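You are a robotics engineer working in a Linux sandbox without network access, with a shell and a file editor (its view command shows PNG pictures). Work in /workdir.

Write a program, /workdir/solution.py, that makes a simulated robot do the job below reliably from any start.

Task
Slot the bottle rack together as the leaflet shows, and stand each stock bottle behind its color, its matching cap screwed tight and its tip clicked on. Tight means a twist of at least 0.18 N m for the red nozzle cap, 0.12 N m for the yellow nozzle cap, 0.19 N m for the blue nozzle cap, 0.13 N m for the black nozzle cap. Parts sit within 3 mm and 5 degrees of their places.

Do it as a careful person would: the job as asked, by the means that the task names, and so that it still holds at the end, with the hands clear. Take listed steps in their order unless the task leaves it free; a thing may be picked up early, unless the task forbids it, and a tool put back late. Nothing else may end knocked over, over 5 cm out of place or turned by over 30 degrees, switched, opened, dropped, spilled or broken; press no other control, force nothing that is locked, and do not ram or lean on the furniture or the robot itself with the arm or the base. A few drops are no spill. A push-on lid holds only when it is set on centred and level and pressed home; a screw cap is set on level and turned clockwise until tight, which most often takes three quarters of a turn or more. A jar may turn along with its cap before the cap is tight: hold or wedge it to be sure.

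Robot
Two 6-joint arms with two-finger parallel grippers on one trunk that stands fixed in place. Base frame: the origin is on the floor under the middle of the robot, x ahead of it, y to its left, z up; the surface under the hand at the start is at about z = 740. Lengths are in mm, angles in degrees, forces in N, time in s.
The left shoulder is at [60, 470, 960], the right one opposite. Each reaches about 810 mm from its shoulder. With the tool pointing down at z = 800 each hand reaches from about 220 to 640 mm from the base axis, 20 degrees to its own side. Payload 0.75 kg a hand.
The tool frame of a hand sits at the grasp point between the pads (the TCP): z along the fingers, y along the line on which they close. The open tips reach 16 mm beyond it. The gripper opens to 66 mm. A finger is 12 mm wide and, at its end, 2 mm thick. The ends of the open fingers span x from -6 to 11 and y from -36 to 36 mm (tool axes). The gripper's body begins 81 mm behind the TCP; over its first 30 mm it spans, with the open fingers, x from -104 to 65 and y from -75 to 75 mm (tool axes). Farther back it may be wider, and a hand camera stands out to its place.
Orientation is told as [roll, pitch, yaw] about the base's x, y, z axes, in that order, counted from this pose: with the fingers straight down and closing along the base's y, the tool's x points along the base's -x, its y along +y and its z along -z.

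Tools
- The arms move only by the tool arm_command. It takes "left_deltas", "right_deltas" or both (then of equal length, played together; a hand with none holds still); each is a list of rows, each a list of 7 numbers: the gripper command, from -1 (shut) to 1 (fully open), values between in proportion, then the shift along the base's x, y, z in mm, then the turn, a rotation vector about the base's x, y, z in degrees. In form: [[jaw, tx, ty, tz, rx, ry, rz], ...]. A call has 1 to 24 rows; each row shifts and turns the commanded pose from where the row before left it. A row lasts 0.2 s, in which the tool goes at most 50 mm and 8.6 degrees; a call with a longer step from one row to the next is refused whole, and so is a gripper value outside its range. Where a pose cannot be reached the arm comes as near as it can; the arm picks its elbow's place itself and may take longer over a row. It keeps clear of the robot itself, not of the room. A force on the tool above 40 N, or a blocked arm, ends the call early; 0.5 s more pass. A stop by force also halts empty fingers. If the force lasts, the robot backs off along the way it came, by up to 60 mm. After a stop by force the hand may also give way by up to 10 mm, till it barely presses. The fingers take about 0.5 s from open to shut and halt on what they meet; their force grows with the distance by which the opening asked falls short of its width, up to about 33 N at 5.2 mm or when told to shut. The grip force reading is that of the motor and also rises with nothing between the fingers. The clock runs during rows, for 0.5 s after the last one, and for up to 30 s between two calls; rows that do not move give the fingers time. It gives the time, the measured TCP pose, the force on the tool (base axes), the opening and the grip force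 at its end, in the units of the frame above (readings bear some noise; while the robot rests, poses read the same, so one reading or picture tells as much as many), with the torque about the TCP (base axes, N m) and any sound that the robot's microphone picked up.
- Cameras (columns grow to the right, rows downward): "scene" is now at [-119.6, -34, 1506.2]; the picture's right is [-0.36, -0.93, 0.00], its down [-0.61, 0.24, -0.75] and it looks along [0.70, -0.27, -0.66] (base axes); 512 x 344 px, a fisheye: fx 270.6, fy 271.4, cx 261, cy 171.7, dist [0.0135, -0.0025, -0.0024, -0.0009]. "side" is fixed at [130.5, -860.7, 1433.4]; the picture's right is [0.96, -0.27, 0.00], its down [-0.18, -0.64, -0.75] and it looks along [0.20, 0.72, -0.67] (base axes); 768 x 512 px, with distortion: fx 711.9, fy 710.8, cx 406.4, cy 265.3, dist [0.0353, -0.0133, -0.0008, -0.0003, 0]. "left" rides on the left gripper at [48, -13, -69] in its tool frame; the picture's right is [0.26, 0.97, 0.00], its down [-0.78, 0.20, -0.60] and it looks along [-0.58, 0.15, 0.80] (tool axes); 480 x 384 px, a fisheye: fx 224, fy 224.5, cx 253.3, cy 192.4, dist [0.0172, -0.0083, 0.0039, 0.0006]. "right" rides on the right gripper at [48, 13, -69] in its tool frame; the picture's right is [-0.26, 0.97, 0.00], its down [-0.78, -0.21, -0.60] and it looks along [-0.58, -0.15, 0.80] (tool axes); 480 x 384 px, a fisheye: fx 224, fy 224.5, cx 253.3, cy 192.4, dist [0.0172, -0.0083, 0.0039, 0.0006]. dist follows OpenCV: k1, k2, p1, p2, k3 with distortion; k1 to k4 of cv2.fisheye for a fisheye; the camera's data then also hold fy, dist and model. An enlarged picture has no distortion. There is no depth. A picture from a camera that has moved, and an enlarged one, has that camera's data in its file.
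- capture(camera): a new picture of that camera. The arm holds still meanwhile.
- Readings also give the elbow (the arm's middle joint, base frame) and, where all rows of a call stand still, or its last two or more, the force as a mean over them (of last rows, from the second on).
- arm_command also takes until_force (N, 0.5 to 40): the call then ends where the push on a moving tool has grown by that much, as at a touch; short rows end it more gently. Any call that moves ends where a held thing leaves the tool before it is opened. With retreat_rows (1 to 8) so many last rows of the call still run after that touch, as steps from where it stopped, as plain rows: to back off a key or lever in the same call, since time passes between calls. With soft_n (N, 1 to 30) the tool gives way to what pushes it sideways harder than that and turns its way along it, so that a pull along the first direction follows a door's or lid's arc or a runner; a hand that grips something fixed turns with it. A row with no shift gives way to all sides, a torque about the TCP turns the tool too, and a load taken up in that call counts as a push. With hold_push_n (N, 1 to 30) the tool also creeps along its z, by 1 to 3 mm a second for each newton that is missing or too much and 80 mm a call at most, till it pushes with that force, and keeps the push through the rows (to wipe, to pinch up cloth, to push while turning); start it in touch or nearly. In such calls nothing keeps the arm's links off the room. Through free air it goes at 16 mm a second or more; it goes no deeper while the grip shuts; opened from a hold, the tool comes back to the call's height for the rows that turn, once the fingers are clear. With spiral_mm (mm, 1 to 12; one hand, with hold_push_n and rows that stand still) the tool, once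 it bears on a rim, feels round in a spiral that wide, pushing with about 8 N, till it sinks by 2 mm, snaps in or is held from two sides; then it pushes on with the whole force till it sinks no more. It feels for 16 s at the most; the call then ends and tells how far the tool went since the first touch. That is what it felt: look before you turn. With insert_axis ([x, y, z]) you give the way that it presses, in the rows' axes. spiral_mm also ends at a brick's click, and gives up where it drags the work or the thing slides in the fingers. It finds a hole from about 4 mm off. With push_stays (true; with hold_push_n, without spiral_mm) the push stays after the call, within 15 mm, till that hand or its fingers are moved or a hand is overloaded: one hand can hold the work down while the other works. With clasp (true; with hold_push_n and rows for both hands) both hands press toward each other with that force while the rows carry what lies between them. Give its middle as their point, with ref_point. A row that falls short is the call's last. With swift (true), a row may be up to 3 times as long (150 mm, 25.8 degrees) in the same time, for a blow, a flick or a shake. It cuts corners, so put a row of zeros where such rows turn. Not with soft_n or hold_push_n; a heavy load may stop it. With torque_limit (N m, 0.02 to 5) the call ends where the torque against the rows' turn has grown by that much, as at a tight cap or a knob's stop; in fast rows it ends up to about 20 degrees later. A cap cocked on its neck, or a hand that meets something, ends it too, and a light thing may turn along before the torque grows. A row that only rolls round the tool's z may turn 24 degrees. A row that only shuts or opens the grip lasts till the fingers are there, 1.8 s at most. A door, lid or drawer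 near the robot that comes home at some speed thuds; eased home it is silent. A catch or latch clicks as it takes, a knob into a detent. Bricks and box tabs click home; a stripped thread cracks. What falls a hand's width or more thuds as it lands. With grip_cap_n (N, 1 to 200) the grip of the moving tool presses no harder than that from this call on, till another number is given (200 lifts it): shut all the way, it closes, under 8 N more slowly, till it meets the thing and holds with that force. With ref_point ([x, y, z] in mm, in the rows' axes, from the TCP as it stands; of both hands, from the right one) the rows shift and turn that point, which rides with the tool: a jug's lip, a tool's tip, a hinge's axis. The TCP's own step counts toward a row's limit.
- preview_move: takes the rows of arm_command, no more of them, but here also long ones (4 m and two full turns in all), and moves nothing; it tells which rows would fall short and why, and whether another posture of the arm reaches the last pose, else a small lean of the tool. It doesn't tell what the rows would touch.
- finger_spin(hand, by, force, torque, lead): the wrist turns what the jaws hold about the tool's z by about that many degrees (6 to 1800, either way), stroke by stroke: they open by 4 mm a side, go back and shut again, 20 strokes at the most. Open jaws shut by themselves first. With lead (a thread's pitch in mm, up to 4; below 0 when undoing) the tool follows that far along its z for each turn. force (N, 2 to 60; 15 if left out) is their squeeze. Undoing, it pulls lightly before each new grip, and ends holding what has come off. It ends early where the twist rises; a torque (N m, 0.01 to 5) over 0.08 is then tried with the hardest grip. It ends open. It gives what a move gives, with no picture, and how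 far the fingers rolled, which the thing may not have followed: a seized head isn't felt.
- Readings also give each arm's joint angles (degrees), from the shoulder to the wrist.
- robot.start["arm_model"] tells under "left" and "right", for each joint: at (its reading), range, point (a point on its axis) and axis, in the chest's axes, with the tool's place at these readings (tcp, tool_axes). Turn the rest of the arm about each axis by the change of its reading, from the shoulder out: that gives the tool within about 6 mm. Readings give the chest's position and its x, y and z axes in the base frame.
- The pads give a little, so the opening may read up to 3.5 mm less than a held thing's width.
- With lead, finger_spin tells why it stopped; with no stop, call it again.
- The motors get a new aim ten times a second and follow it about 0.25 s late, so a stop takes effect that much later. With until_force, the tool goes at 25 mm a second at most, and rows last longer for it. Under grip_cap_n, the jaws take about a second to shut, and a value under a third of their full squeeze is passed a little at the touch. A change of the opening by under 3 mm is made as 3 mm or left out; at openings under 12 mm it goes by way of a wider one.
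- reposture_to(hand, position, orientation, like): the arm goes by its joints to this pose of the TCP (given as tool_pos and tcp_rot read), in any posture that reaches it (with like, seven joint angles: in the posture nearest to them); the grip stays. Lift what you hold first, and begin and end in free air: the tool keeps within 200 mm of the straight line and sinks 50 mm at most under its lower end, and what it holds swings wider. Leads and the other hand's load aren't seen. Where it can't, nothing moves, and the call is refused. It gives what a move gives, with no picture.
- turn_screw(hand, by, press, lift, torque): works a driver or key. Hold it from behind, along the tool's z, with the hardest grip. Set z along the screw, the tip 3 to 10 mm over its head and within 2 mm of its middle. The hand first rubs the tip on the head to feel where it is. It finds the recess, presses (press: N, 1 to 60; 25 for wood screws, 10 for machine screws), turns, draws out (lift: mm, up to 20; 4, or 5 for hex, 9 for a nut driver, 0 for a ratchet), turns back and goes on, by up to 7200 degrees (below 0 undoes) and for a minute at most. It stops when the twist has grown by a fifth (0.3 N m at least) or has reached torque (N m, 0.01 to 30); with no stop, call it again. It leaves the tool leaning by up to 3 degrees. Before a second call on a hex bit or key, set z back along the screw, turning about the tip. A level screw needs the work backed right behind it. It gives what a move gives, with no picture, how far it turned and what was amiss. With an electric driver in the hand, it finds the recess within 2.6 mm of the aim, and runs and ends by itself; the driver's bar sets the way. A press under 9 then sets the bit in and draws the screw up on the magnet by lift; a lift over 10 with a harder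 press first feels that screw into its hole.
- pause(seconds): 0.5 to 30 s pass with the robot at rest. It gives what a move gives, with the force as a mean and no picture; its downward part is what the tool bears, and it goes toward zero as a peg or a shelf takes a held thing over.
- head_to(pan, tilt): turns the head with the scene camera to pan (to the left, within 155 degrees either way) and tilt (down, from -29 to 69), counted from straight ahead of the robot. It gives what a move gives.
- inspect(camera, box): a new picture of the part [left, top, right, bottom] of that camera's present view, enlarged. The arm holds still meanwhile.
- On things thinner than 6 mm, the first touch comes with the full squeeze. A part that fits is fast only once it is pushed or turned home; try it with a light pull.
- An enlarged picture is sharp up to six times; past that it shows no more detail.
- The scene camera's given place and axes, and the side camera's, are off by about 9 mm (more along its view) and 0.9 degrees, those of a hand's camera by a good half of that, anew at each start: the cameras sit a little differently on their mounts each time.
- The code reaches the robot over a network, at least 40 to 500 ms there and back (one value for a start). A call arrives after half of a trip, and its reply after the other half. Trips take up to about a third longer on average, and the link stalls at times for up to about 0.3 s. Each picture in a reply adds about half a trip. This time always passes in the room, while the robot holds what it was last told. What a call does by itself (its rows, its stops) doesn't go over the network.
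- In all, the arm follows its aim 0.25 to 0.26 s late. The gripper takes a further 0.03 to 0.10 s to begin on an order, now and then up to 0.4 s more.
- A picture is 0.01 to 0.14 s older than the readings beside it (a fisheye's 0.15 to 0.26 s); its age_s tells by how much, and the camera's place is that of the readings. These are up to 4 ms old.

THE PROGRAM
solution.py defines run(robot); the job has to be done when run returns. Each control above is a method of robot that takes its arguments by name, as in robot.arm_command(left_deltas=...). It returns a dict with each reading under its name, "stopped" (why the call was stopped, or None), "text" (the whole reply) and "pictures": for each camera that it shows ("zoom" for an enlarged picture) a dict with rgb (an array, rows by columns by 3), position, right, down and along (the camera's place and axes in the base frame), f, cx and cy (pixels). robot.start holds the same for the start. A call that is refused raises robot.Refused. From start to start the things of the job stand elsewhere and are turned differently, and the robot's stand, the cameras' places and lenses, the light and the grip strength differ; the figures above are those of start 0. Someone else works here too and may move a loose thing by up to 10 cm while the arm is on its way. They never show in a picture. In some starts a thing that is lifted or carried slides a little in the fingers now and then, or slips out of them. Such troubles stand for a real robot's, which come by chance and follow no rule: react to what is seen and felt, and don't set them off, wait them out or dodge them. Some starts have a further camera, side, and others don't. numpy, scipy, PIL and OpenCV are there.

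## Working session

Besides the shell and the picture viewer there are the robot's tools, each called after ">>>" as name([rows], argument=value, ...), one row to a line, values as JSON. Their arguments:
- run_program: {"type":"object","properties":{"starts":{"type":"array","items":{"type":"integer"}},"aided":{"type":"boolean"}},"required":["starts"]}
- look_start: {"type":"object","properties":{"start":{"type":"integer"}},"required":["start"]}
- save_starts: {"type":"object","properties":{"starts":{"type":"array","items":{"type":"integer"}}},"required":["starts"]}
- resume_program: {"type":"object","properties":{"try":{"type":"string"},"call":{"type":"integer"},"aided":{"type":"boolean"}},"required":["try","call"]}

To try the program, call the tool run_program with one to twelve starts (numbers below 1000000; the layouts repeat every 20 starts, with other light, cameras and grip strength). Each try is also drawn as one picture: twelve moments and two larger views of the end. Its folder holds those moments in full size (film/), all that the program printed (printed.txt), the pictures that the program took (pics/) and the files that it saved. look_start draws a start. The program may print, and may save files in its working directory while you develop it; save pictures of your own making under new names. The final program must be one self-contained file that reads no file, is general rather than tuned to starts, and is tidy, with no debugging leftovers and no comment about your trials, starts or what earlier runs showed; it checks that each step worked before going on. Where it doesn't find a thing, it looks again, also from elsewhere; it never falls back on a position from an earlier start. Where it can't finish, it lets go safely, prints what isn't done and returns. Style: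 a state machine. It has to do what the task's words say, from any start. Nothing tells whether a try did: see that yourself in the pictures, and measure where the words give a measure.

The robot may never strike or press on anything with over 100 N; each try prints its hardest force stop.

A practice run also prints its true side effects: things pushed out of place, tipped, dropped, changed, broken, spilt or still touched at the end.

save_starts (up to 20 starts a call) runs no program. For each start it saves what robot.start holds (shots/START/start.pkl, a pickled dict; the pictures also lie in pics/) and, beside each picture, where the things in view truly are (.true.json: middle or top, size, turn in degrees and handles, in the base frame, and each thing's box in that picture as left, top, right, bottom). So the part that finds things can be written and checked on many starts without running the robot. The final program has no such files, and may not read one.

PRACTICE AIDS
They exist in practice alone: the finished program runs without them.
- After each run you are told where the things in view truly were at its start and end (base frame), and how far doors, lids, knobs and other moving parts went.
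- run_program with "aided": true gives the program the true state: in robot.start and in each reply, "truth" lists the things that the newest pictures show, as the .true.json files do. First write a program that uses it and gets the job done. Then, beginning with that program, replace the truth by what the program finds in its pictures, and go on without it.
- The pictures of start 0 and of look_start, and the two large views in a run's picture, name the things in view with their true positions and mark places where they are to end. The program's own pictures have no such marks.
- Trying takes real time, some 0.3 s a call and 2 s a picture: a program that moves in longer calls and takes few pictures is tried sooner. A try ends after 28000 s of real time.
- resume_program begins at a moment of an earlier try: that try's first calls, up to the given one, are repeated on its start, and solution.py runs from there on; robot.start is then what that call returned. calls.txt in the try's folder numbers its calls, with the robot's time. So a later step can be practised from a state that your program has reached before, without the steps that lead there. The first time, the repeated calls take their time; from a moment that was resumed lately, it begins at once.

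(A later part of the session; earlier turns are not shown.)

```bash
cd /workdir && cat src/c_vision.py
```

```text
# ---------------------------------------------------------------- pictures

class View:
    """One picture with its lens; T is the camera's place as the robot reports it."""

    def __init__(self, picture, cast=(0.0, 0.0)):
        self.rgb = np.ascontiguousarray(picture["rgb"])
        self.height, self.width = self.rgb.shape[:2]
        u, _, vt = np.linalg.svd(np.c_[picture["right"], picture["down"], picture["along"]])
        self.T = pose(picture["position"], u @ vt)
        self.focal = vec(picture["f"], picture.get("fy", picture["f"]))
        self.centre = vec(picture["cx"], picture["cy"])
        self.fisheye = picture.get("model") == "fisheye"
        self.dist = np.array(picture["dist"], float) if self.fisheye else None
        smooth = cv2.GaussianBlur(self.rgb.astype(np.float32), (0, 0), 0.6)
        red, green, blue = np.moveaxis(np.log(smooth + 8), 2, 0)
        light = (red + green + blue) / 3
        self.level = float(np.percentile(light[::3, ::3], 90))
        self.features = np.dstack([red - green - cast[0], blue - green - cast[1], light - self.level]).astype(np.float32)
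        self.tones = smooth

    def bent(self, theta):
        s = theta * theta
        k = self.dist
        return theta * (1 + s * (k[0] + s * (k[1] + s * (k[2] + s * k[3]))))

    def project(self, P):
        """Pixels of points given in the camera's frame."""
        if self.fisheye:
            r = np.hypot(P[..., 0], P[..., 1]) + 1e-9
            scale = self.bent(np.minimum(np.arctan2(r, P[..., 2]), 1.5)) / r
        else:
            scale = 1 / np.maximum(P[..., 2], 1e-3)
        return P[..., :2] * scale[..., None] * self.focal + self.centre

    def rays(self, uv):
        xy = (np.asarray(uv, float) - self.centre) / self.focal
        r = np.hypot(xy[..., 0], xy[..., 1]) + 1e-9
        theta = np.arctan(r)
        if self.fisheye:
            theta = r.copy()
            for _ in range(4):
                theta += r - self.bent(theta)
        return np.concatenate([xy * (np.sin(theta) / r)[..., None], np.cos(theta)[..., None]], -1)

    def shows(self, uv, margin=3):
        inside = (uv[..., 0] >= margin) & (uv[..., 0] < self.width - margin)
        inside &= (uv[..., 1] >= margin) & (uv[..., 1] < self.height - margin)
        if self.fisheye and self.width < 500:
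            inside &= np.linalg.norm(uv - self.centre, axis=-1) < 228 - margin
        return inside

    def sample(self, image, uv):
        grid = uv.reshape(-1, uv.shape[-2], 2).astype(np.float32)
        out = cv2.remap(image, grid[..., 0], grid[..., 1], cv2.INTER_LINEAR, borderMode=cv2.BORDER_REPLICATE)
        return out.reshape(*uv.shape[:-1], -1)

    @property
    def odds(self):
        if not hasattr(self, "_odds"):
            self._odds = material_odds(self.features, self.tones > 246)
        return self._odds

    def odds_at(self, uv, material):
        u = np.clip(np.rint(uv[..., 0]).astype(int), 0, self.width - 1)
        v = np.clip(np.rint(uv[..., 1]).astype(int), 0, self.height - 1)
        return self.odds[v, u, material]


# Mean and spread of each material in log(red/green), log(blue/green) and log brightness.
PALETTE = np.array([
    [0.20, -0.33, -0.30, 0.09, 0.13, 0.40],
    [0.40, -0.22, -1.10, 0.12, 0.13, 0.40],
    [1.15, 0.00, -0.95, 0.35, 0.18, 0.50],
    [0.20, -1.40, -0.70, 0.15, 0.50, 0.50],
    [-0.55, 0.70, -0.80, 0.25, 0.30, 0.50],
    [0.00, 0.00, -1.70, 0.10, 0.10, 0.45],
    [0.01, -0.02, -0.15, 0.04, 0.06, 0.35],
    [-0.08, 0.07, -0.35, 0.04, 0.05, 0.30]], np.float32)


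def material_odds(features, burnt):
    """For each pixel, the chance of each material; a burnt-out channel gives only a bound."""
    out = np.empty(features.shape[:2] + (len(PALETTE),), np.float32)
    glare = np.nonzero(burnt.any(-1))
    red, green, blue = burnt[glare].T
    may_be_higher, may_be_lower = np.c_[red, blue, red & False], np.c_[green, green, red | True]
    for k, row in enumerate(PALETTE):
        miss = (features - row[:3]) / row[3:]
        out[..., k] = (1 + (miss ** 2).sum(-1) / 6) ** -4.5 / row[3:].prod()
        miss = miss[glare]
        miss = np.where(np.where(miss < 0, may_be_higher, may_be_lower), 0.3 * miss, miss)
        out[..., k][glare] = (1 + (miss ** 2).sum(-1) / 6) ** -4.5 * (1.0 if k in (PINE, WHITE) else 0.1)
    return out / out.sum(-1, keepdims=True)


def colour_cast(picture):
    """The camera's tint, taken from the bright, nearly grey pixels."""
    view = View(picture)
    a, b, light = view.features[view.tones.max(-1) < 250].T
    bright = light > np.percentile(light, 80)
    tint = vec(0.03, -0.05)
    for reach in (0.2, 0.12, 0.06):
        grey = bright & (np.hypot(a - tint[0], b - tint[1]) < reach)
        if grey.sum() > 50:
            tint = vec(np.median(a[grey]), np.median(b[grey]))
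    return tint


# ---------------------------------------------------------------- fitting models to pictures

class Body:
    """Rigidly joined shapes at the pose T. `spread` is the doubt about that pose, in mm and
    degrees along the base axes, or None for a body that only hides others."""

    def __init__(self, parts, T, spread=None, rides=False):
        self.parts = parts if isinstance(parts, list) else [(parts, np.eye(4))]
        self.T, self.rides = T.copy(), rides
        self.spread = None if spread is None else np.array(spread, float)
        self.seen, self.agreement, self.doubt = 0, 0.0, None


def trace(bodies, eye, rays):
    """Distance, material, normal and body index of what each ray meets first."""
    depth, material = np.full(len(rays), np.inf), np.full(len(rays), OPEN)
    normal, owner = np.zeros((len(rays), 3)), np.full(len(rays), -1)
    for index, body in enumerate(bodies):
        for shape, place in body.parts:
            T = body.T @ place
            to_middle = apply(T, shape.middle) - eye
            gap = to_middle @ to_middle - shape.radius ** 2
            near = np.flatnonzero(rays @ to_middle > math.sqrt(gap)) if gap > 0 else np.arange(len(rays))
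            if len(near):
                t, m, n = shape.cast(apply(inv(T), eye), rays[near] @ T[:3, :3])
                first = t < depth[near]
                hit = near[first]
                depth[hit], material[hit], normal[hit], owner[hit] = t[first], m[first], n[first] @ T[:3, :3].T, index
    return depth, material, normal, owner


def visible_edges(view, camera, bodies, index, spacing=4.0, most=700):
    """Points of a body's edges that the view shows, with the materials on their two sides."""
    body, eye, to_camera = bodies[index], camera[:3, 3], inv(camera)
    points, tangents = [], []
    for shape, place in body.parts:
        T = body.T @ place
        p, t = shape.outline(apply(inv(T), eye))
        points.append(apply(T, p))
        tangents.append(t @ T[:3, :3].T)
    P, tangent = np.vstack(points), np.vstack(tangents)
    local = apply(to_camera, P)
    uv = view.project(local)
    along = view.project(apply(to_camera, P + tangent)) - uv
    length = np.linalg.norm(along, axis=1) + 1e-9
    share = np.minimum(length / spacing, 1) * view.shows(uv) * (local[:, 2] > 5)
    share *= min(1, 2 * most / max(share.sum(), 1))
    keep = np.flatnonzero(np.diff(np.floor(np.r_[0, np.cumsum(share)])) > 0)
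    P, uv = P[keep], uv[keep]
    across = np.c_[-along[keep, 1], along[keep, 0]] / length[keep, None]
    distance = np.linalg.norm(P - eye, axis=1)
    reach = np.maximum(1.3, 0.75 * view.focal[0] / distance)[:, None]
    rays = view.rays(np.vstack([uv - reach * across, uv + reach * across])) @ camera[:3, :3].T
    depth, material, normal, owner = (a.reshape(2, len(P), *a.shape[1:]) for a in trace(bodies, eye, rays))
    facing = np.abs((normal * rays.reshape(2, len(P), 3)).sum(-1))
    rim = (facing < 0.35) & (owner[::-1] != index)
    on_body = (owner == index) & (np.abs(depth - distance) < np.where(rim, 25, 12))
    clear = (depth > distance - 1.5) | (on_body & (rim | (depth > distance - 6)))
    painted = (owner == index).all(0) & (facing < 0.3).any(0)
    crease = ((material[0] != material[1]) & ~painted) | ((normal[0] * normal[1]).sum(-1) < 0.6)
    ends = rays.reshape(2, len(P), 3) * np.minimum(depth, 1e4)[..., None]
    crease |= (np.abs(((ends[0] - ends[1]) * normal).sum(-1)) > 1.5).any(0)
    glancing = (material == SHEEN) | ((material == WALNUT) & (facing < 0.22))
    material[glancing] = SHEEN
    good = (on_body & ~glancing).any(0) & clear.all(0) & crease
    return {"local": apply(inv(body.T), P[good]), "across": across[good], "material": material[:, good],
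            "rise": normal[1, good, 2] - normal[0, good, 2]}


def edge_evidence(view, uv, edges, reach):
    """How much each offset along the normals looks like the expected edge."""
    across, (left, right) = edges["across"], edges["material"]
    offsets = np.arange(-reach - 3, reach + 3.5)
    line = uv[:, None] + offsets[:, None] * across[:, None]
    sideways = across[:, None, ::-1] * (1, -1)
    tones = sum(view.sample(view.tones, line + k * sideways) for k in (-1, 0, 1)) / 3
    change = (tones[:, 4:-2] - tones[:, 2:-4]) / ((tones[:, 5:-1] + tones[:, 1:-5]) / 2 + 12)
    light = change.mean(-1)
    strength = np.sqrt(light ** 2 + 2.0 * ((change - light[..., None]) ** 2).sum(-1))
    steep = np.linalg.norm(tones[:, 4:-2] - tones[:, 2:-4], axis=-1)

    def fits(own, other):
        chance = view.odds_at(line, np.minimum(np.where(own == OPEN, other, own), TABLE)[:, None])
        return np.where((own >= SHEEN)[:, None], 0.7, np.where((own == OPEN)[:, None], 1 - chance, chance))

    before, after = fits(left, right), fits(right, left)
    sides = (0.06 + (before[:, :-6] + before[:, 1:-5]) / 2) * (0.06 + (after[:, 6:] + after[:, 5:-1]) / 2)
    same = (left == right)[:, None]
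    wrong_way = same & (np.abs(edges["rise"]) > 0.6)[:, None] & (light * edges["rise"][:, None] < 0)
    score = sides * np.where(wrong_way, 0.3, 1.0) * strength / (strength + 0.12) * np.where(same, 0.7, 1.0)
    peak = np.zeros_like(steep, bool)
    peak[:, 1:-1] = (steep[:, 1:-1] >= steep[:, :-2]) & (steep[:, 1:-1] > steep[:, 2:])
    peak &= (strength > 0.03) & view.shows(line[:, 3:-3], 2)
    curve = np.ones_like(steep)
    curve[:, 1:-1] = 2 * steep[:, 1:-1] - steep[:, :-2] - steep[:, 2:]
    place = offsets[3:-3] + np.gradient(steep, axis=1) / np.maximum(curve, 1e-6)
    return np.where(peak, score, 0.0), np.where(peak, place, 0.0)


def skew_rows(gradient, arm):
    """Derivative of gradient . dP for a shift (mm) and a turn (degrees) with lever `arm`."""
    return np.c_[gradient, np.radians(np.cross(arm, gradient))]


def nudged(T, step, pivot):
    R = turn(step[3:])
    return pose(pivot + R @ (T[:3, 3] - pivot) + step[:3], R @ T[:3, :3])


def deviation(T, reference):
    return np.r_[T[:3, 3] - reference[:3, 3], rotvec(T[:3, :3] @ reference[:3, :3].T)]


def refine(views, camera, bodies, doubt=None, reaches=(8, 4, 2.5), anchors=None, noise=1.0):
    """Moves the camera and the free bodies until their edges lie on those in the views. `doubt` is the
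    covariance of the camera, or of the camera and all free bodies. Returns the camera's pose and the
    new covariance of all of them; each free body gets its pose and a verdict."""
    free = [k for k, body in enumerate(bodies) if body.spread is not None]
    anchors = list(anchors or [camera] + [bodies[k].T for k in free])
    size = 6 * (len(free) + 1)
    prior = np.diag(np.concatenate([np.full(6, 1e-3)] + [bodies[k].spread for k in free]) ** 2)
    if doubt is not None:
        prior[:len(doubt), :len(doubt)] = doubt
    prior = np.linalg.inv(prior)
    normal = prior
    for reach in reaches:
        found = []
        for k in free:
            bodies[k].seen, bodies[k].agreement = 0, 0.0
        for view in views:
            zoom = max(1.0, view.focal[0] / 400) if len(views) > 1 else 1.0
            for slot, k in enumerate(free, 1):
                edges = visible_edges(view, camera, bodies, k)
                if len(edges["local"]):
                    uv = view.project(apply(inv(camera) @ bodies[k].T, edges["local"]))
                    found.append((view, zoom, slot, edges, uv, *edge_evidence(view, uv, edges, math.ceil(reach * zoom) + 1)))
        for width in reach * vec(0.6, 0.45, 0.3, 0.25):
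            normal = prior.copy()
            poses = [camera] + [bodies[k].T for k in free]
            offset = np.concatenate([deviation(T, anchor) for T, anchor in zip(poses, anchors)])
            pull = -prior @ offset
            verdicts = []
            for view, zoom, slot, edges, uv, score, place in found:
                body, across = bodies[free[slot - 1]], edges["across"]
                P = apply(body.T, edges["local"])
                local = apply(inv(camera), P)
                now = view.project(local)
                miss = place - ((now - uv) * across).sum(1)[:, None]
                weight = score * np.exp(-0.5 * (miss / (width * zoom)) ** 2)
                rows, best = np.arange(len(P)), weight.argmax(1)
                miss, trust = miss[rows, best], weight[rows, best] / (weight.sum(1) + 0.08)
                verdicts.append((body, len(P), ((np.abs(miss) < 1.5 * zoom) & (score[rows, best] > 0.1)).sum()))
                gradient = np.stack([((view.project(local + 0.01 * e) - now) * across).sum(1) for e in np.eye(3)], 1)
                gradient = gradient @ camera[:3, :3].T / 0.01
                J = np.zeros((len(P), size))
                J[:, 6 * slot:6 * slot + 6] = skew_rows(gradient, P - body.T[:3, 3])
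                if not body.rides:
                    J[:, :6] = -skew_rows(gradient, P - camera[:3, 3])
                w = trust / (noise * zoom * max(1.0, width)) ** 2
                normal += (J.T * w) @ J
                pull += (J.T * w) @ miss
            step = np.linalg.solve(normal, pull)
            for slot, k in enumerate(free, 1):
                bodies[k].T = nudged(bodies[k].T, step[6 * slot:6 * slot + 6], bodies[k].T[:3, 3])
            moved = nudged(camera, step[:6], camera[:3, 3])
            carry = moved @ inv(camera)
            for k, body in enumerate(bodies):
                if body.rides:
                    body.T = carry @ body.T
                    if k in free:
                        anchors[free.index(k) + 1] = carry @ anchors[free.index(k) + 1]
            camera = moved
        for body, count, matched in verdicts:
            body.agreement = (body.agreement * body.seen + matched) / (body.seen + count)
            body.seen += count
    covariance = np.linalg.inv(normal)
    for slot, k in enumerate(free, 1):
        bodies[k].doubt = covariance[6 * slot:6 * slot + 6, 6 * slot:6 * slot + 6]
    return camera, covariance


def patches(view, camera, bodies, indices, count=260):
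    """Points just inside the outlines of some bodies (sign 1) and just outside (sign -1)."""
    points, materials, signs = [], [], []
    for k in indices:
        edges = visible_edges(view, camera, bodies, k)
        P = apply(bodies[k].T, edges["local"])
        if not len(P):
            continue
        uv, distance = view.project(apply(inv(camera), P)), np.linalg.norm(P - camera[:3, 3], axis=1)
        scale = np.maximum(view.focal[0] / distance, 1.0)[:, None]
        for side in (-1, 1):
            for mm in (1.5, 5.0):
                rays = view.rays(uv + side * mm * scale * edges["across"]) @ camera[:3, :3].T
                depth, material, _, owner = trace(bodies, camera[:3, 3], rays)
                own = edges["material"][int(side < 0)]
                inside = (owner == k) & (material < WHITE)
                outside = (owner < 0) & (own < WHITE)
                use = inside | outside
                points.append((camera[:3, 3] + rays * np.where(inside, depth, distance)[:, None])[use])
                materials.append(np.where(inside, material, own)[use])
                signs.append(np.where(inside, 1.0, -1.0)[use])
    if not points or not sum(map(len, points)):
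        return np.zeros((0, 3)), np.zeros(0, int), np.zeros(0)
    points, materials, signs = np.vstack(points), np.concatenate(materials), np.concatenate(signs)
    keep = np.random.default_rng(0).permutation(len(points))[:count]
    return points[keep], materials[keep], signs[keep]


def search(view, camera, marks, pivot, doubt, rounds=5, tries=900):
    """The shift and turn about `pivot`, drawn from the covariance `doubt`, that best lays the
    marks on their colours; and the share of marks that then agree."""
    points, materials, signs = marks
    if len(points) < 8:
        return np.zeros(6), 0.0
    rng = np.random.default_rng(1)
    weights = np.where(signs > 0, 1 / max((signs > 0).sum(), 1), -1 / max((signs < 0).sum(), 1))
    root, inverse = np.linalg.cholesky(doubt), np.linalg.inv(doubt)
    parents, scale = np.zeros((1, 6)), 1.0
    for _ in range(rounds):
        steps = parents[rng.integers(len(parents), size=tries)] + scale * rng.standard_normal((tries, 6)) @ root.T
        steps[:len(parents)] = parents
        R = Rotation.from_rotvec(steps[:, 3:], degrees=True).as_matrix()
        moved = (points - pivot) @ R.transpose(0, 2, 1) + (pivot + steps[:, None, :3] - camera[:3, 3])
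        uv = view.project((moved @ camera[:3, :3]).astype(np.float32))
        agree = np.where(view.shows(uv, 0), view.odds_at(uv, materials), 0.3) @ weights
        order = np.argsort(-agree + 0.004 * ((steps @ inverse) * steps).sum(1))
        parents, scale = steps[order[:10]], scale * 0.45
    return parents[0], float(agree[order[0]])


def stencil(shape, T, eye):
    """Marks on the shape as seen from the eye and on a rim around it: points, materials, weights."""
    middle = apply(T, shape.middle)
    ahead = unit(middle - eye)
    right = unit(np.cross(ahead, UP + (1e-3, 0, 0)))
    axes = np.array([right, np.cross(ahead, right)])
    offsets = apply(T, shape.outline(apply(inv(T), eye))[0]) - eye
    flat = offsets @ axes.T * (np.linalg.norm(middle - eye) / np.maximum(offsets @ ahead, 20))[:, None]
    step = max(1.5, math.sqrt(np.ptp(flat, axis=0).prod() / 400))
    grid = np.dstack(np.meshgrid(*[np.arange(low - 2.5 * step, high + 2.6 * step, step) for low, high in zip(flat.min(0), flat.max(0))]))
    beside = (middle + grid @ axes).reshape(-1, 3)
    rays = (beside - eye) / np.linalg.norm(beside - eye, axis=1, keepdims=True)
    depth, material, _ = shape.cast(apply(inv(T), eye), rays @ T[:3, :3])
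    hit = np.isfinite(depth)
    rim = (cv2.dilate(hit.reshape(grid.shape[:2]).astype(np.uint8), np.ones((5, 5))).ravel() > 0) & ~hit
    rng = np.random.default_rng(0)
    on, off = rng.permutation(np.flatnonzero(hit & (material <= WHITE)))[:70], rng.permutation(np.flatnonzero(rim))[:50]
    points = np.vstack([eye + rays[on] * depth[on, None], beside[off]])
    weights = np.where(material[on] == WHITE, 0.4, 1.0)
    return (points, np.r_[material[on], np.full(len(off), shape.material)],
            np.r_[weights / max(weights.sum(), 1), np.full(len(off), -1 / max(len(off), 1))])


def hidden_by(view, camera, bodies, coarse=3):
    """The pixels that the bodies cover."""
    uv = np.dstack(np.meshgrid(np.arange(0, view.width, coarse), np.arange(0, view.height, coarse))) + (coarse - 1) / 2
    depth = trace(bodies, camera[:3, 3], view.rays(uv.reshape(-1, 2)) @ camera[:3, :3].T)[0]
    mask = cv2.dilate(np.isfinite(depth).reshape(uv.shape[:2]).astype(np.uint8), np.ones((2, 2)), anchor=(0, 0))
    return np.kron(mask, np.ones((coarse, coarse), np.uint8))[:view.height, :view.width] > 0


def candidates(view, camera, shape, rest, spots, hidden, most):
    """The poses, of a shape that rests on the spots in any heading, that best match the colours."""
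    eye, to_camera = camera[:3, 3], inv(camera).astype(np.float32)
    rng = np.random.default_rng(0)

    def chance(points, materials):
        uv = view.project(points.astype(np.float32) @ to_camera[:3, :3].T + to_camera[:3, 3])
        u, v = (np.clip(np.rint(uv[..., k]).astype(int), 0, size - 1) for k, size in enumerate((view.width, view.height)))
        return np.where(view.shows(uv, 0) & ~hidden[v, u], view.odds[v, u, materials], 0.12)

    def polished(spot, yaw):
        points, materials, weights = stencil(shape, pose(spot, rot_z(yaw)) @ rest, eye)
        best = np.zeros(3)
        for scale in (1.0, 0.5, 0.25):
            tries = np.vstack([best, best + scale * rng.standard_normal((90, 3)) * (stride, stride, 180 / turns * (turns > 1))])
            flat = ((points - spot) @ (1, 1j, 0)) * np.exp(1j * np.radians(tries[:, 2:])) + tries[:, :1] + 1j * tries[:, 1:2]
            scores = chance(np.dstack([flat.real + spot[0], flat.imag + spot[1], points[:, 2] + 0 * flat.real]), materials) @ weights
            best = tries[scores.argmax()]
        return scores.max(), spot + (best[0], best[1], 0), yaw + best[2]

    def distinct(found, count):
        best = []
        for score, spot, yaw in sorted(found, key=lambda item: -item[0]):
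            if len(best) < count and all(np.linalg.norm(spot - s) > 0.3 * shape.radius + 4 or abs(wrap(yaw - y)) > 100 for _, s, y in best):
                best.append((score, spot, yaw))
        return best

    stride = spot_stride(shape)
    probes = apply(rest, shape.middle + 0.7 * (shape.points[::len(shape.points) // 16] - shape.middle)) * (0.15, 0.15, 1)
    paints = {shape.material} | {label[4] for label in getattr(shape, "labels", ())[1:]}
    promise = sum(chance(spots[:, None] + probes, paint) - 0.12 * (paint != shape.material) for paint in paints).mean(1)
    spots = spots[promise > min(0.3, 0.6 * promise.max(initial=0) + 0.05) - 0.12 * (len(paints) - 1)]
    if not len(spots):
        return []
    spots = spots[rng.permutation(len(spots))[:1500]]
    cells = np.floor(spots[:, :2] / (0.35 * np.linalg.norm(spots.mean(0) - eye)))
    turns = 1 if isinstance(shape, Turned) and rest[2, 2] > 0.99 else int(np.clip(shape.radius / 2, 16, 40))
    found = []
    for cell in np.unique(cells, axis=0):
        here = spots[(cells == cell).all(1)]
        for yaw in np.arange(turns) * 360 / turns:
            points, materials, weights = stencil(shape, pose(here.mean(0), rot_z(yaw)) @ rest, eye)
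            scores = chance(here[:, None] + (points - here.mean(0)), materials) @ weights
            found += [(scores[k], here[k], yaw) for k in np.argsort(-scores)[:most] if scores[k] > 0.1]
    found = [polished(spot, yaw) for _, spot, yaw in distinct(found, 2 * most + 10)]
    return [pose(spot, rot_z(yaw)) @ rest for _, spot, yaw in distinct(found, most)]


def spot_stride(shape):
    return float(np.clip(shape.radius / 10, 2.5, 10.0))
```

```bash
cd /workdir && cat src/d_arm.py
```

```text
# ---------------------------------------------------------------- arms

FULL_OPENING = 66.0
ROW_MM, ROW_DEG, ROLL_DEG, ROWS = 49.0, 8.5, 20.0, 24
FRICTION = vec(0.24, 0.71, 0.44, 0.12, 0.13, 0.33)
SAG = vec(0.0, -1.1, -0.65, 0.0, 0.0, 0.0)
GIVE = vec(0.0, 0.19, 0.23, 0.0, 0.9, 0.0)
# What the readings may be off by: six joint offsets, shift and tilt of the shoulder, the camera's seat.
ARM_DOUBT = vec(0.8, 0.7, 0.6, 2.5, 1.5, 2.5, 3, 3, 4, 0.5, 0.5, 4, 4, 4.5, 0.4, 0.4, 0.4)


def jaw_for(opening):
    return float(np.clip(2 * opening / FULL_OPENING - 1, -1, 1))


class Trouble(Exception):
    """A step did not work out; the state machine decides what to do next."""


class Lost(Trouble):
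    """A thing is not where it was thought to be."""

    def __init__(self, thing, how="is not where it was"):
        super().__init__(f"the {thing.name} {how}")
        self.thing = thing


class Link:
    """The robot's controls, with the newest readings and the sounds heard."""

    def __init__(self, robot):
        self.robot, self.reading, self.sounds = robot, robot.start, []

    def call(self, control, **arguments):
        try:
            reply = getattr(self.robot, control)(**arguments)
        except self.robot.Refused as refusal:
            raise Trouble(f"{control} was refused: {refusal}")
        if "left_tool_pos" in reply:
            self.reading = reply
        self.sounds.append(str(reply.get("heard") or ""))
        heard(self, control, reply)  # dev
        return reply

    def heard(self, *words):
        return any(word in sound for sound in self.sounds for word in words)


class Arm:
    """One arm. Poses are true ones: the readings corrected by `error`, which the cameras calibrate."""

    def __init__(self, link, name):
        start = link.robot.start
        self.link, self.name = link, name
        self.chain = Chain(start["arm_model"][name], vec(*start["chest position"]))
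        self.mount = inv(read_pose(start, name)) @ View(start["pictures"][name]).T
        self.cast = colour_cast(start["pictures"][name])
        self.error, self.doubt = np.zeros(len(ARM_DOUBT)), ARM_DOUBT
        self.jaw, self.width = 1.0, 0.0
        self.held = self.grip = self.first_grip = None
        self.sag, self.way = SAG.copy(), np.zeros(6)
        self.aim, self.goal = self.q + self.sag, self.q

    @property
    def q(self):
        joints = read_joints(self.link.reading, self.name)
        exact = self.chain.solve(read_pose(self.link.reading, self.name), joints)
        return exact if exact is not None and np.abs(exact - joints).max() < 2 else joints

    def read(self, what):
        return self.link.reading[f"{self.name}_{what}"]

    def footing(self, error):
        return nudged(np.eye(4), np.r_[error[6:11], 0], self.chain.shoulder)

    def tool(self, q=None, error=None):
        error = self.error if error is None else error
        return self.footing(error) @ self.chain.forward((self.q if q is None else q) + error[:6])

    def eye(self, error=None):
        """The camera in the tool's frame."""
        return nudged(self.mount, (self.error if error is None else error)[11:], self.mount[:3, 3])

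    def camera(self, view, error=None):
        return self.tool(error=error) @ self.eye(error)

    def solve(self, T, near=None):
        q = self.chain.solve(inv(self.footing(self.error)) @ T, near)
        return None if q is None else q - self.error[:6]

    def strain(self, q):
        """A cost that grows toward the joints' limits, a stretched elbow and a straight wrist."""
        if q is None:
            return math.inf
        bend = q[2] - self.chain.crook
        if not (16 < bend and q[2] < 160 and q[1] < 67 and abs(q[3]) < 135 and 14 < abs(q[4]) and -100 < q[4] < 120 and abs(q[5]) < 165):
            return math.inf
        return (0.5 * (max(0, 42 - bend) + max(0, q[2] - 140) + max(0, 35 - abs(q[4])) + max(0, q[4] - 108))
                + 0.08 * abs(q[3]) + 0.02 * abs(q[5]))

    def rows(self, aims):
        rows = []
        for first, last in zip([self.aim] + aims, aims):
            only_rolls = np.abs(last - first)[:5].max() < 1e-6
            n = int(np.abs(last - first).max() / (ROLL_DEG if only_rolls else ROW_DEG)) + 1
            while True:
                poses = [self.chain.forward(first + (last - first) * k / n) for k in range(n + 1)]
                steps = np.array([deviation(b, a) for a, b in zip(poses, poses[1:])])
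                if only_rolls or (np.linalg.norm(steps.reshape(-1, 2, 3), axis=2) < (ROW_MM, ROW_DEG)).all():
                    break
                n += 1
            rows += [[float(self.jaw), *step] for step in steps.tolist()]
        return rows

    def send(self, aims, **options):
        """Plays the joint aims."""
        rows = self.rows(aims)
        calls = math.ceil(len(rows) / ROWS)
        for k in range(calls):
            part = rows[k * len(rows) // calls:(k + 1) * len(rows) // calls]
            stopped = self.link.call("arm_command", **{self.name + "_deltas": part}, **options)["stopped"]
            if stopped:
                self.aim, self.goal, self.way = self.q, self.q, np.zeros(6)
                raise Trouble(f"the {self.name} arm was stopped: {stopped}")
        self.aim = aims[-1]

    def follow(self, path, touching=False, **options):
        """Goes through the joint angles of the path, leading each joint by its sag and friction."""
        aims, aim, last, way = [], self.aim, self.goal if touching else self.q, self.way
        for q in path:
            moves = np.abs(q - last) > 0.03
            way = np.where(moves, np.sign(q - last), way)
            aim = np.where(moves, q + self.sag + way * FRICTION, aim)
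            last = np.where(moves, q, last)
            aims.append(aim)
        before = self.q
        old = self.aim  # dev
        self.send(aims, **options)
        moved(self, before, old, aims, path, way, touching)  # dev
        self.way, self.goal = way, last
        if not touching:
            driven = np.abs(last - before) > 0.03
            self.sag = self.sag + np.where(driven, 0.6, 0.0) * np.clip(last - self.q, -1, 1)

    def line(self, start, end, near, pace=40.0):
        """Joint angles along a straight line, in steps of at most `pace`; None where the arm can't."""
        swing = rotvec(end[:3, :3] @ start[:3, :3].T)
        ahead = [unit(T[:3, 1] * (1, 1, 0) + 1e-9) for T in (start, end)]
        short = wrap(heading(ahead[1]) - heading(ahead[0])) if np.linalg.norm(swing) > 30 else 0.0
        for about_z in (short, short - math.copysign(360, short)):
            tilt = rotvec(rot_z(-about_z) @ end[:3, :3] @ start[:3, :3].T)
            shift = end[:3, 3] - start[:3, 3]
            n = int(max(np.linalg.norm(shift) / pace, (abs(about_z) + np.linalg.norm(tilt)) / 8.0)) + 1
            path, q = [], near
            for share in np.arange(1, n + 1) / n:
                T = pose(start[:3, 3] + shift * share, rot_z(about_z * share) @ turn(tilt * share) @ start[:3, :3])
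                before, q = q, self.solve(T, q)
                if q is None or np.abs(q - before).max() > 40 or abs(q[5]) > 173:
                    break
                path.append(q)
            else:
                return path
        return None

    def route(self, poses, pace=40.0, near=None):
        near = self.q if near is None else near
        path, start = [], self.tool(near)
        for end in poses:
            leg = self.line(start, end, near, pace)
            if leg is None:
                return None
            path, start, near = path + leg, end, leg[-1]
        return path

    def move(self, *poses, pace=40.0, touching=False, **options):
        """Straight lines through the poses; in touch with something, from the last goal on."""
        path = self.route(poses, pace, self.goal if touching else None)
        if path is None:
            raise Trouble(f"the {self.name} arm can't get to {poses[-1][:3, 3].round()}")
        self.follow(path + path[-1:], touching, **options)

    def bearing(self, q, force):
        """The aim with which the tool, held up at q, bears straight down with that force."""
        torque = np.degrees(self.chain.jacobian(q)[2]) * -force / 1000
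        way = np.where(np.abs(GIVE * torque) > 0.1, np.sign(torque), self.way)
        return q + self.sag + GIVE * torque + way * FRICTION

    def relax(self):
        """Stops pressing on whatever the tool touches."""
        self.send([self.q + self.sag] * 2)
        self.goal, self.way = self.q, np.zeros(6)

    def settle(self, T, within=0.5, point=(0, 0, 0), tries=6):
        """Corrects until `point` of the tool is that near its place, seen from above. Returns the miss."""
        for attempt in range(tries + 1):
            now = self.tool()
            miss = apply(T, point) - apply(now, point)
            twist = rotvec(T[:3, :3] @ now[:3, :3].T)
            if attempt == tries or (np.hypot(*miss[:2]) < within and abs(miss[2]) < 1 + 2 * within
                                    and np.abs(twist).max() < 0.3 + within):
                return miss
            J = self.chain.jacobian(self.q)
            J[:3] += np.radians(np.cross(J[3:].T, now[:3, :3] @ vec(*point))).T
            weight = vec(1, 1, 0.3, 0.6, 0.6, 1.0)
            stiff = vec(1.5, 2.0, 1.5, 0.3, 0.3, 0.3) * (np.linalg.norm(miss) < 2.5)
            A = np.vstack([J * weight[:, None], np.diag(stiff)])
            step = np.linalg.lstsq(A, np.r_[np.r_[miss, twist] * weight, np.zeros(6)], rcond=None)[0]
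            self.follow([self.q + step])

    def set_opening(self, opening, **options):
        self.jaw = jaw_for(opening)
        self.send([self.aim], **options)

    def repost(self, T, like=None):
        """Goes to T by the joints, which also tells exactly where the arm aims."""
        aim = self.solve(T, like) + SAG
        target = self.chain.forward(aim)
        self.link.call("reposture_to", hand=self.name, position=target[:3, 3].tolist(),
                       orientation=pose_angles(target).tolist(), like=np.insert(aim, 2, 0.0).tolist())
        self.aim, self.goal, self.sag, self.way = aim, self.q, SAG.copy(), np.zeros(6)

    @property
    def grips(self):
        """Whether the shut fingers are as far apart as what they should hold is wide."""
        return -4 < self.read("opening") - self.width < 2

    @property
    def load(self):
        """The pose of the thing in the hand."""
        return self.tool() @ self.grip

    def picture(self):
        return View(self.link.call("capture", camera=self.name)["pictures"][self.name], self.cast)

    def fingers(self):
        return Body(fingers_shape(round(max(self.read("opening"), 0.5)), 1.0), self.tool(), rides=True)


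class Head:
    """The scene camera."""

    def __init__(self, link):
        self.link, self.cast = link, colour_cast(link.robot.start["pictures"]["scene"])
        self.error, self.doubt = np.zeros(6), vec(6, 6, 10, 0.7, 0.7, 0.7)

    def camera(self, view, error=None):
        return view.T @ nudged(np.eye(4), self.error if error is None else error, np.zeros(3))

    def panorama(self, low, high, tilt=52.0, focal=850.0, tile=(170, 114)):
        """Enlarged pictures of the table between two corners, joined into one view."""
        self.link.call("head_to", pan=5.0, tilt=tilt)
        whole = View(self.link.call("capture", camera="scene")["pictures"]["scene"])
        corners = np.array([(x, y, z) for x in np.linspace(low[0], high[0], 5) for y in np.linspace(low[1], high[1], 5)
                            for z in (TABLE_TOP, TABLE_TOP + 120)])
        local = apply(inv(whole.T), corners)
        uv = np.clip(whole.project(local), 0, (whole.width, whole.height))
        flat = local[:, :2] / local[:, 2:] * focal
        origin, size = flat.min(0), np.ptp(flat, axis=0).astype(int)
        rays = np.dstack([*np.meshgrid(*[(origin[k] + np.arange(size[k])) / focal for k in (0, 1)]), np.ones(size[::-1])])
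        rgb, depth = np.zeros((*size[::-1], 3), np.uint8), np.zeros(size[::-1], np.float32)
        counts = np.ceil(np.ptp(uv, axis=0) / (0.9 * np.array(tile))).astype(int)
        for cell in np.ndindex(*counts):
            middle = uv.min(0) + np.ptp(uv, axis=0) * (np.array(cell) + 0.5) / counts
            corner = np.clip(middle - np.array(tile) / 2, 0, vec(whole.width, whole.height) - tile).astype(int)
            part = self.link.call("inspect", camera="scene", box=[*corner.tolist(), *(corner + tile).tolist()])
            part = View(part["pictures"]["zoom"])
            at = part.project(rays @ (whole.T[:3, :3].T @ part.T[:3, :3])).astype(np.float32)
            inside = np.minimum(at, (part.width - 1, part.height - 1) - at).min(-1)
            tones, usual = cv2.remap(part.rgb, at[..., 0], at[..., 1], cv2.INTER_CUBIC), whole.sample(whole.tones, whole.project(rays[::4, ::4]))
            fair = (inside[::4, ::4] > 0) & (np.maximum(usual.max(-1), tones[::4, ::4].max(-1)) < 240) & (usual.min(-1) > 40)
            gain = np.median(usual[fair].sum(-1) / (tones[::4, ::4][fair].sum(-1) + 1)) if fair.sum() > 100 else 1.0
            rgb[inside > depth] = np.minimum(tones[inside > depth] * gain, 255)
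            depth = np.maximum(depth, inside)
        right, down, along = whole.T[:3, :3].T
        return View({"rgb": rgb, "position": whole.T[:3, 3], "right": right, "down": down, "along": along,
                     "f": focal, "cx": -origin[0], "cy": -origin[1]}, self.cast)
```

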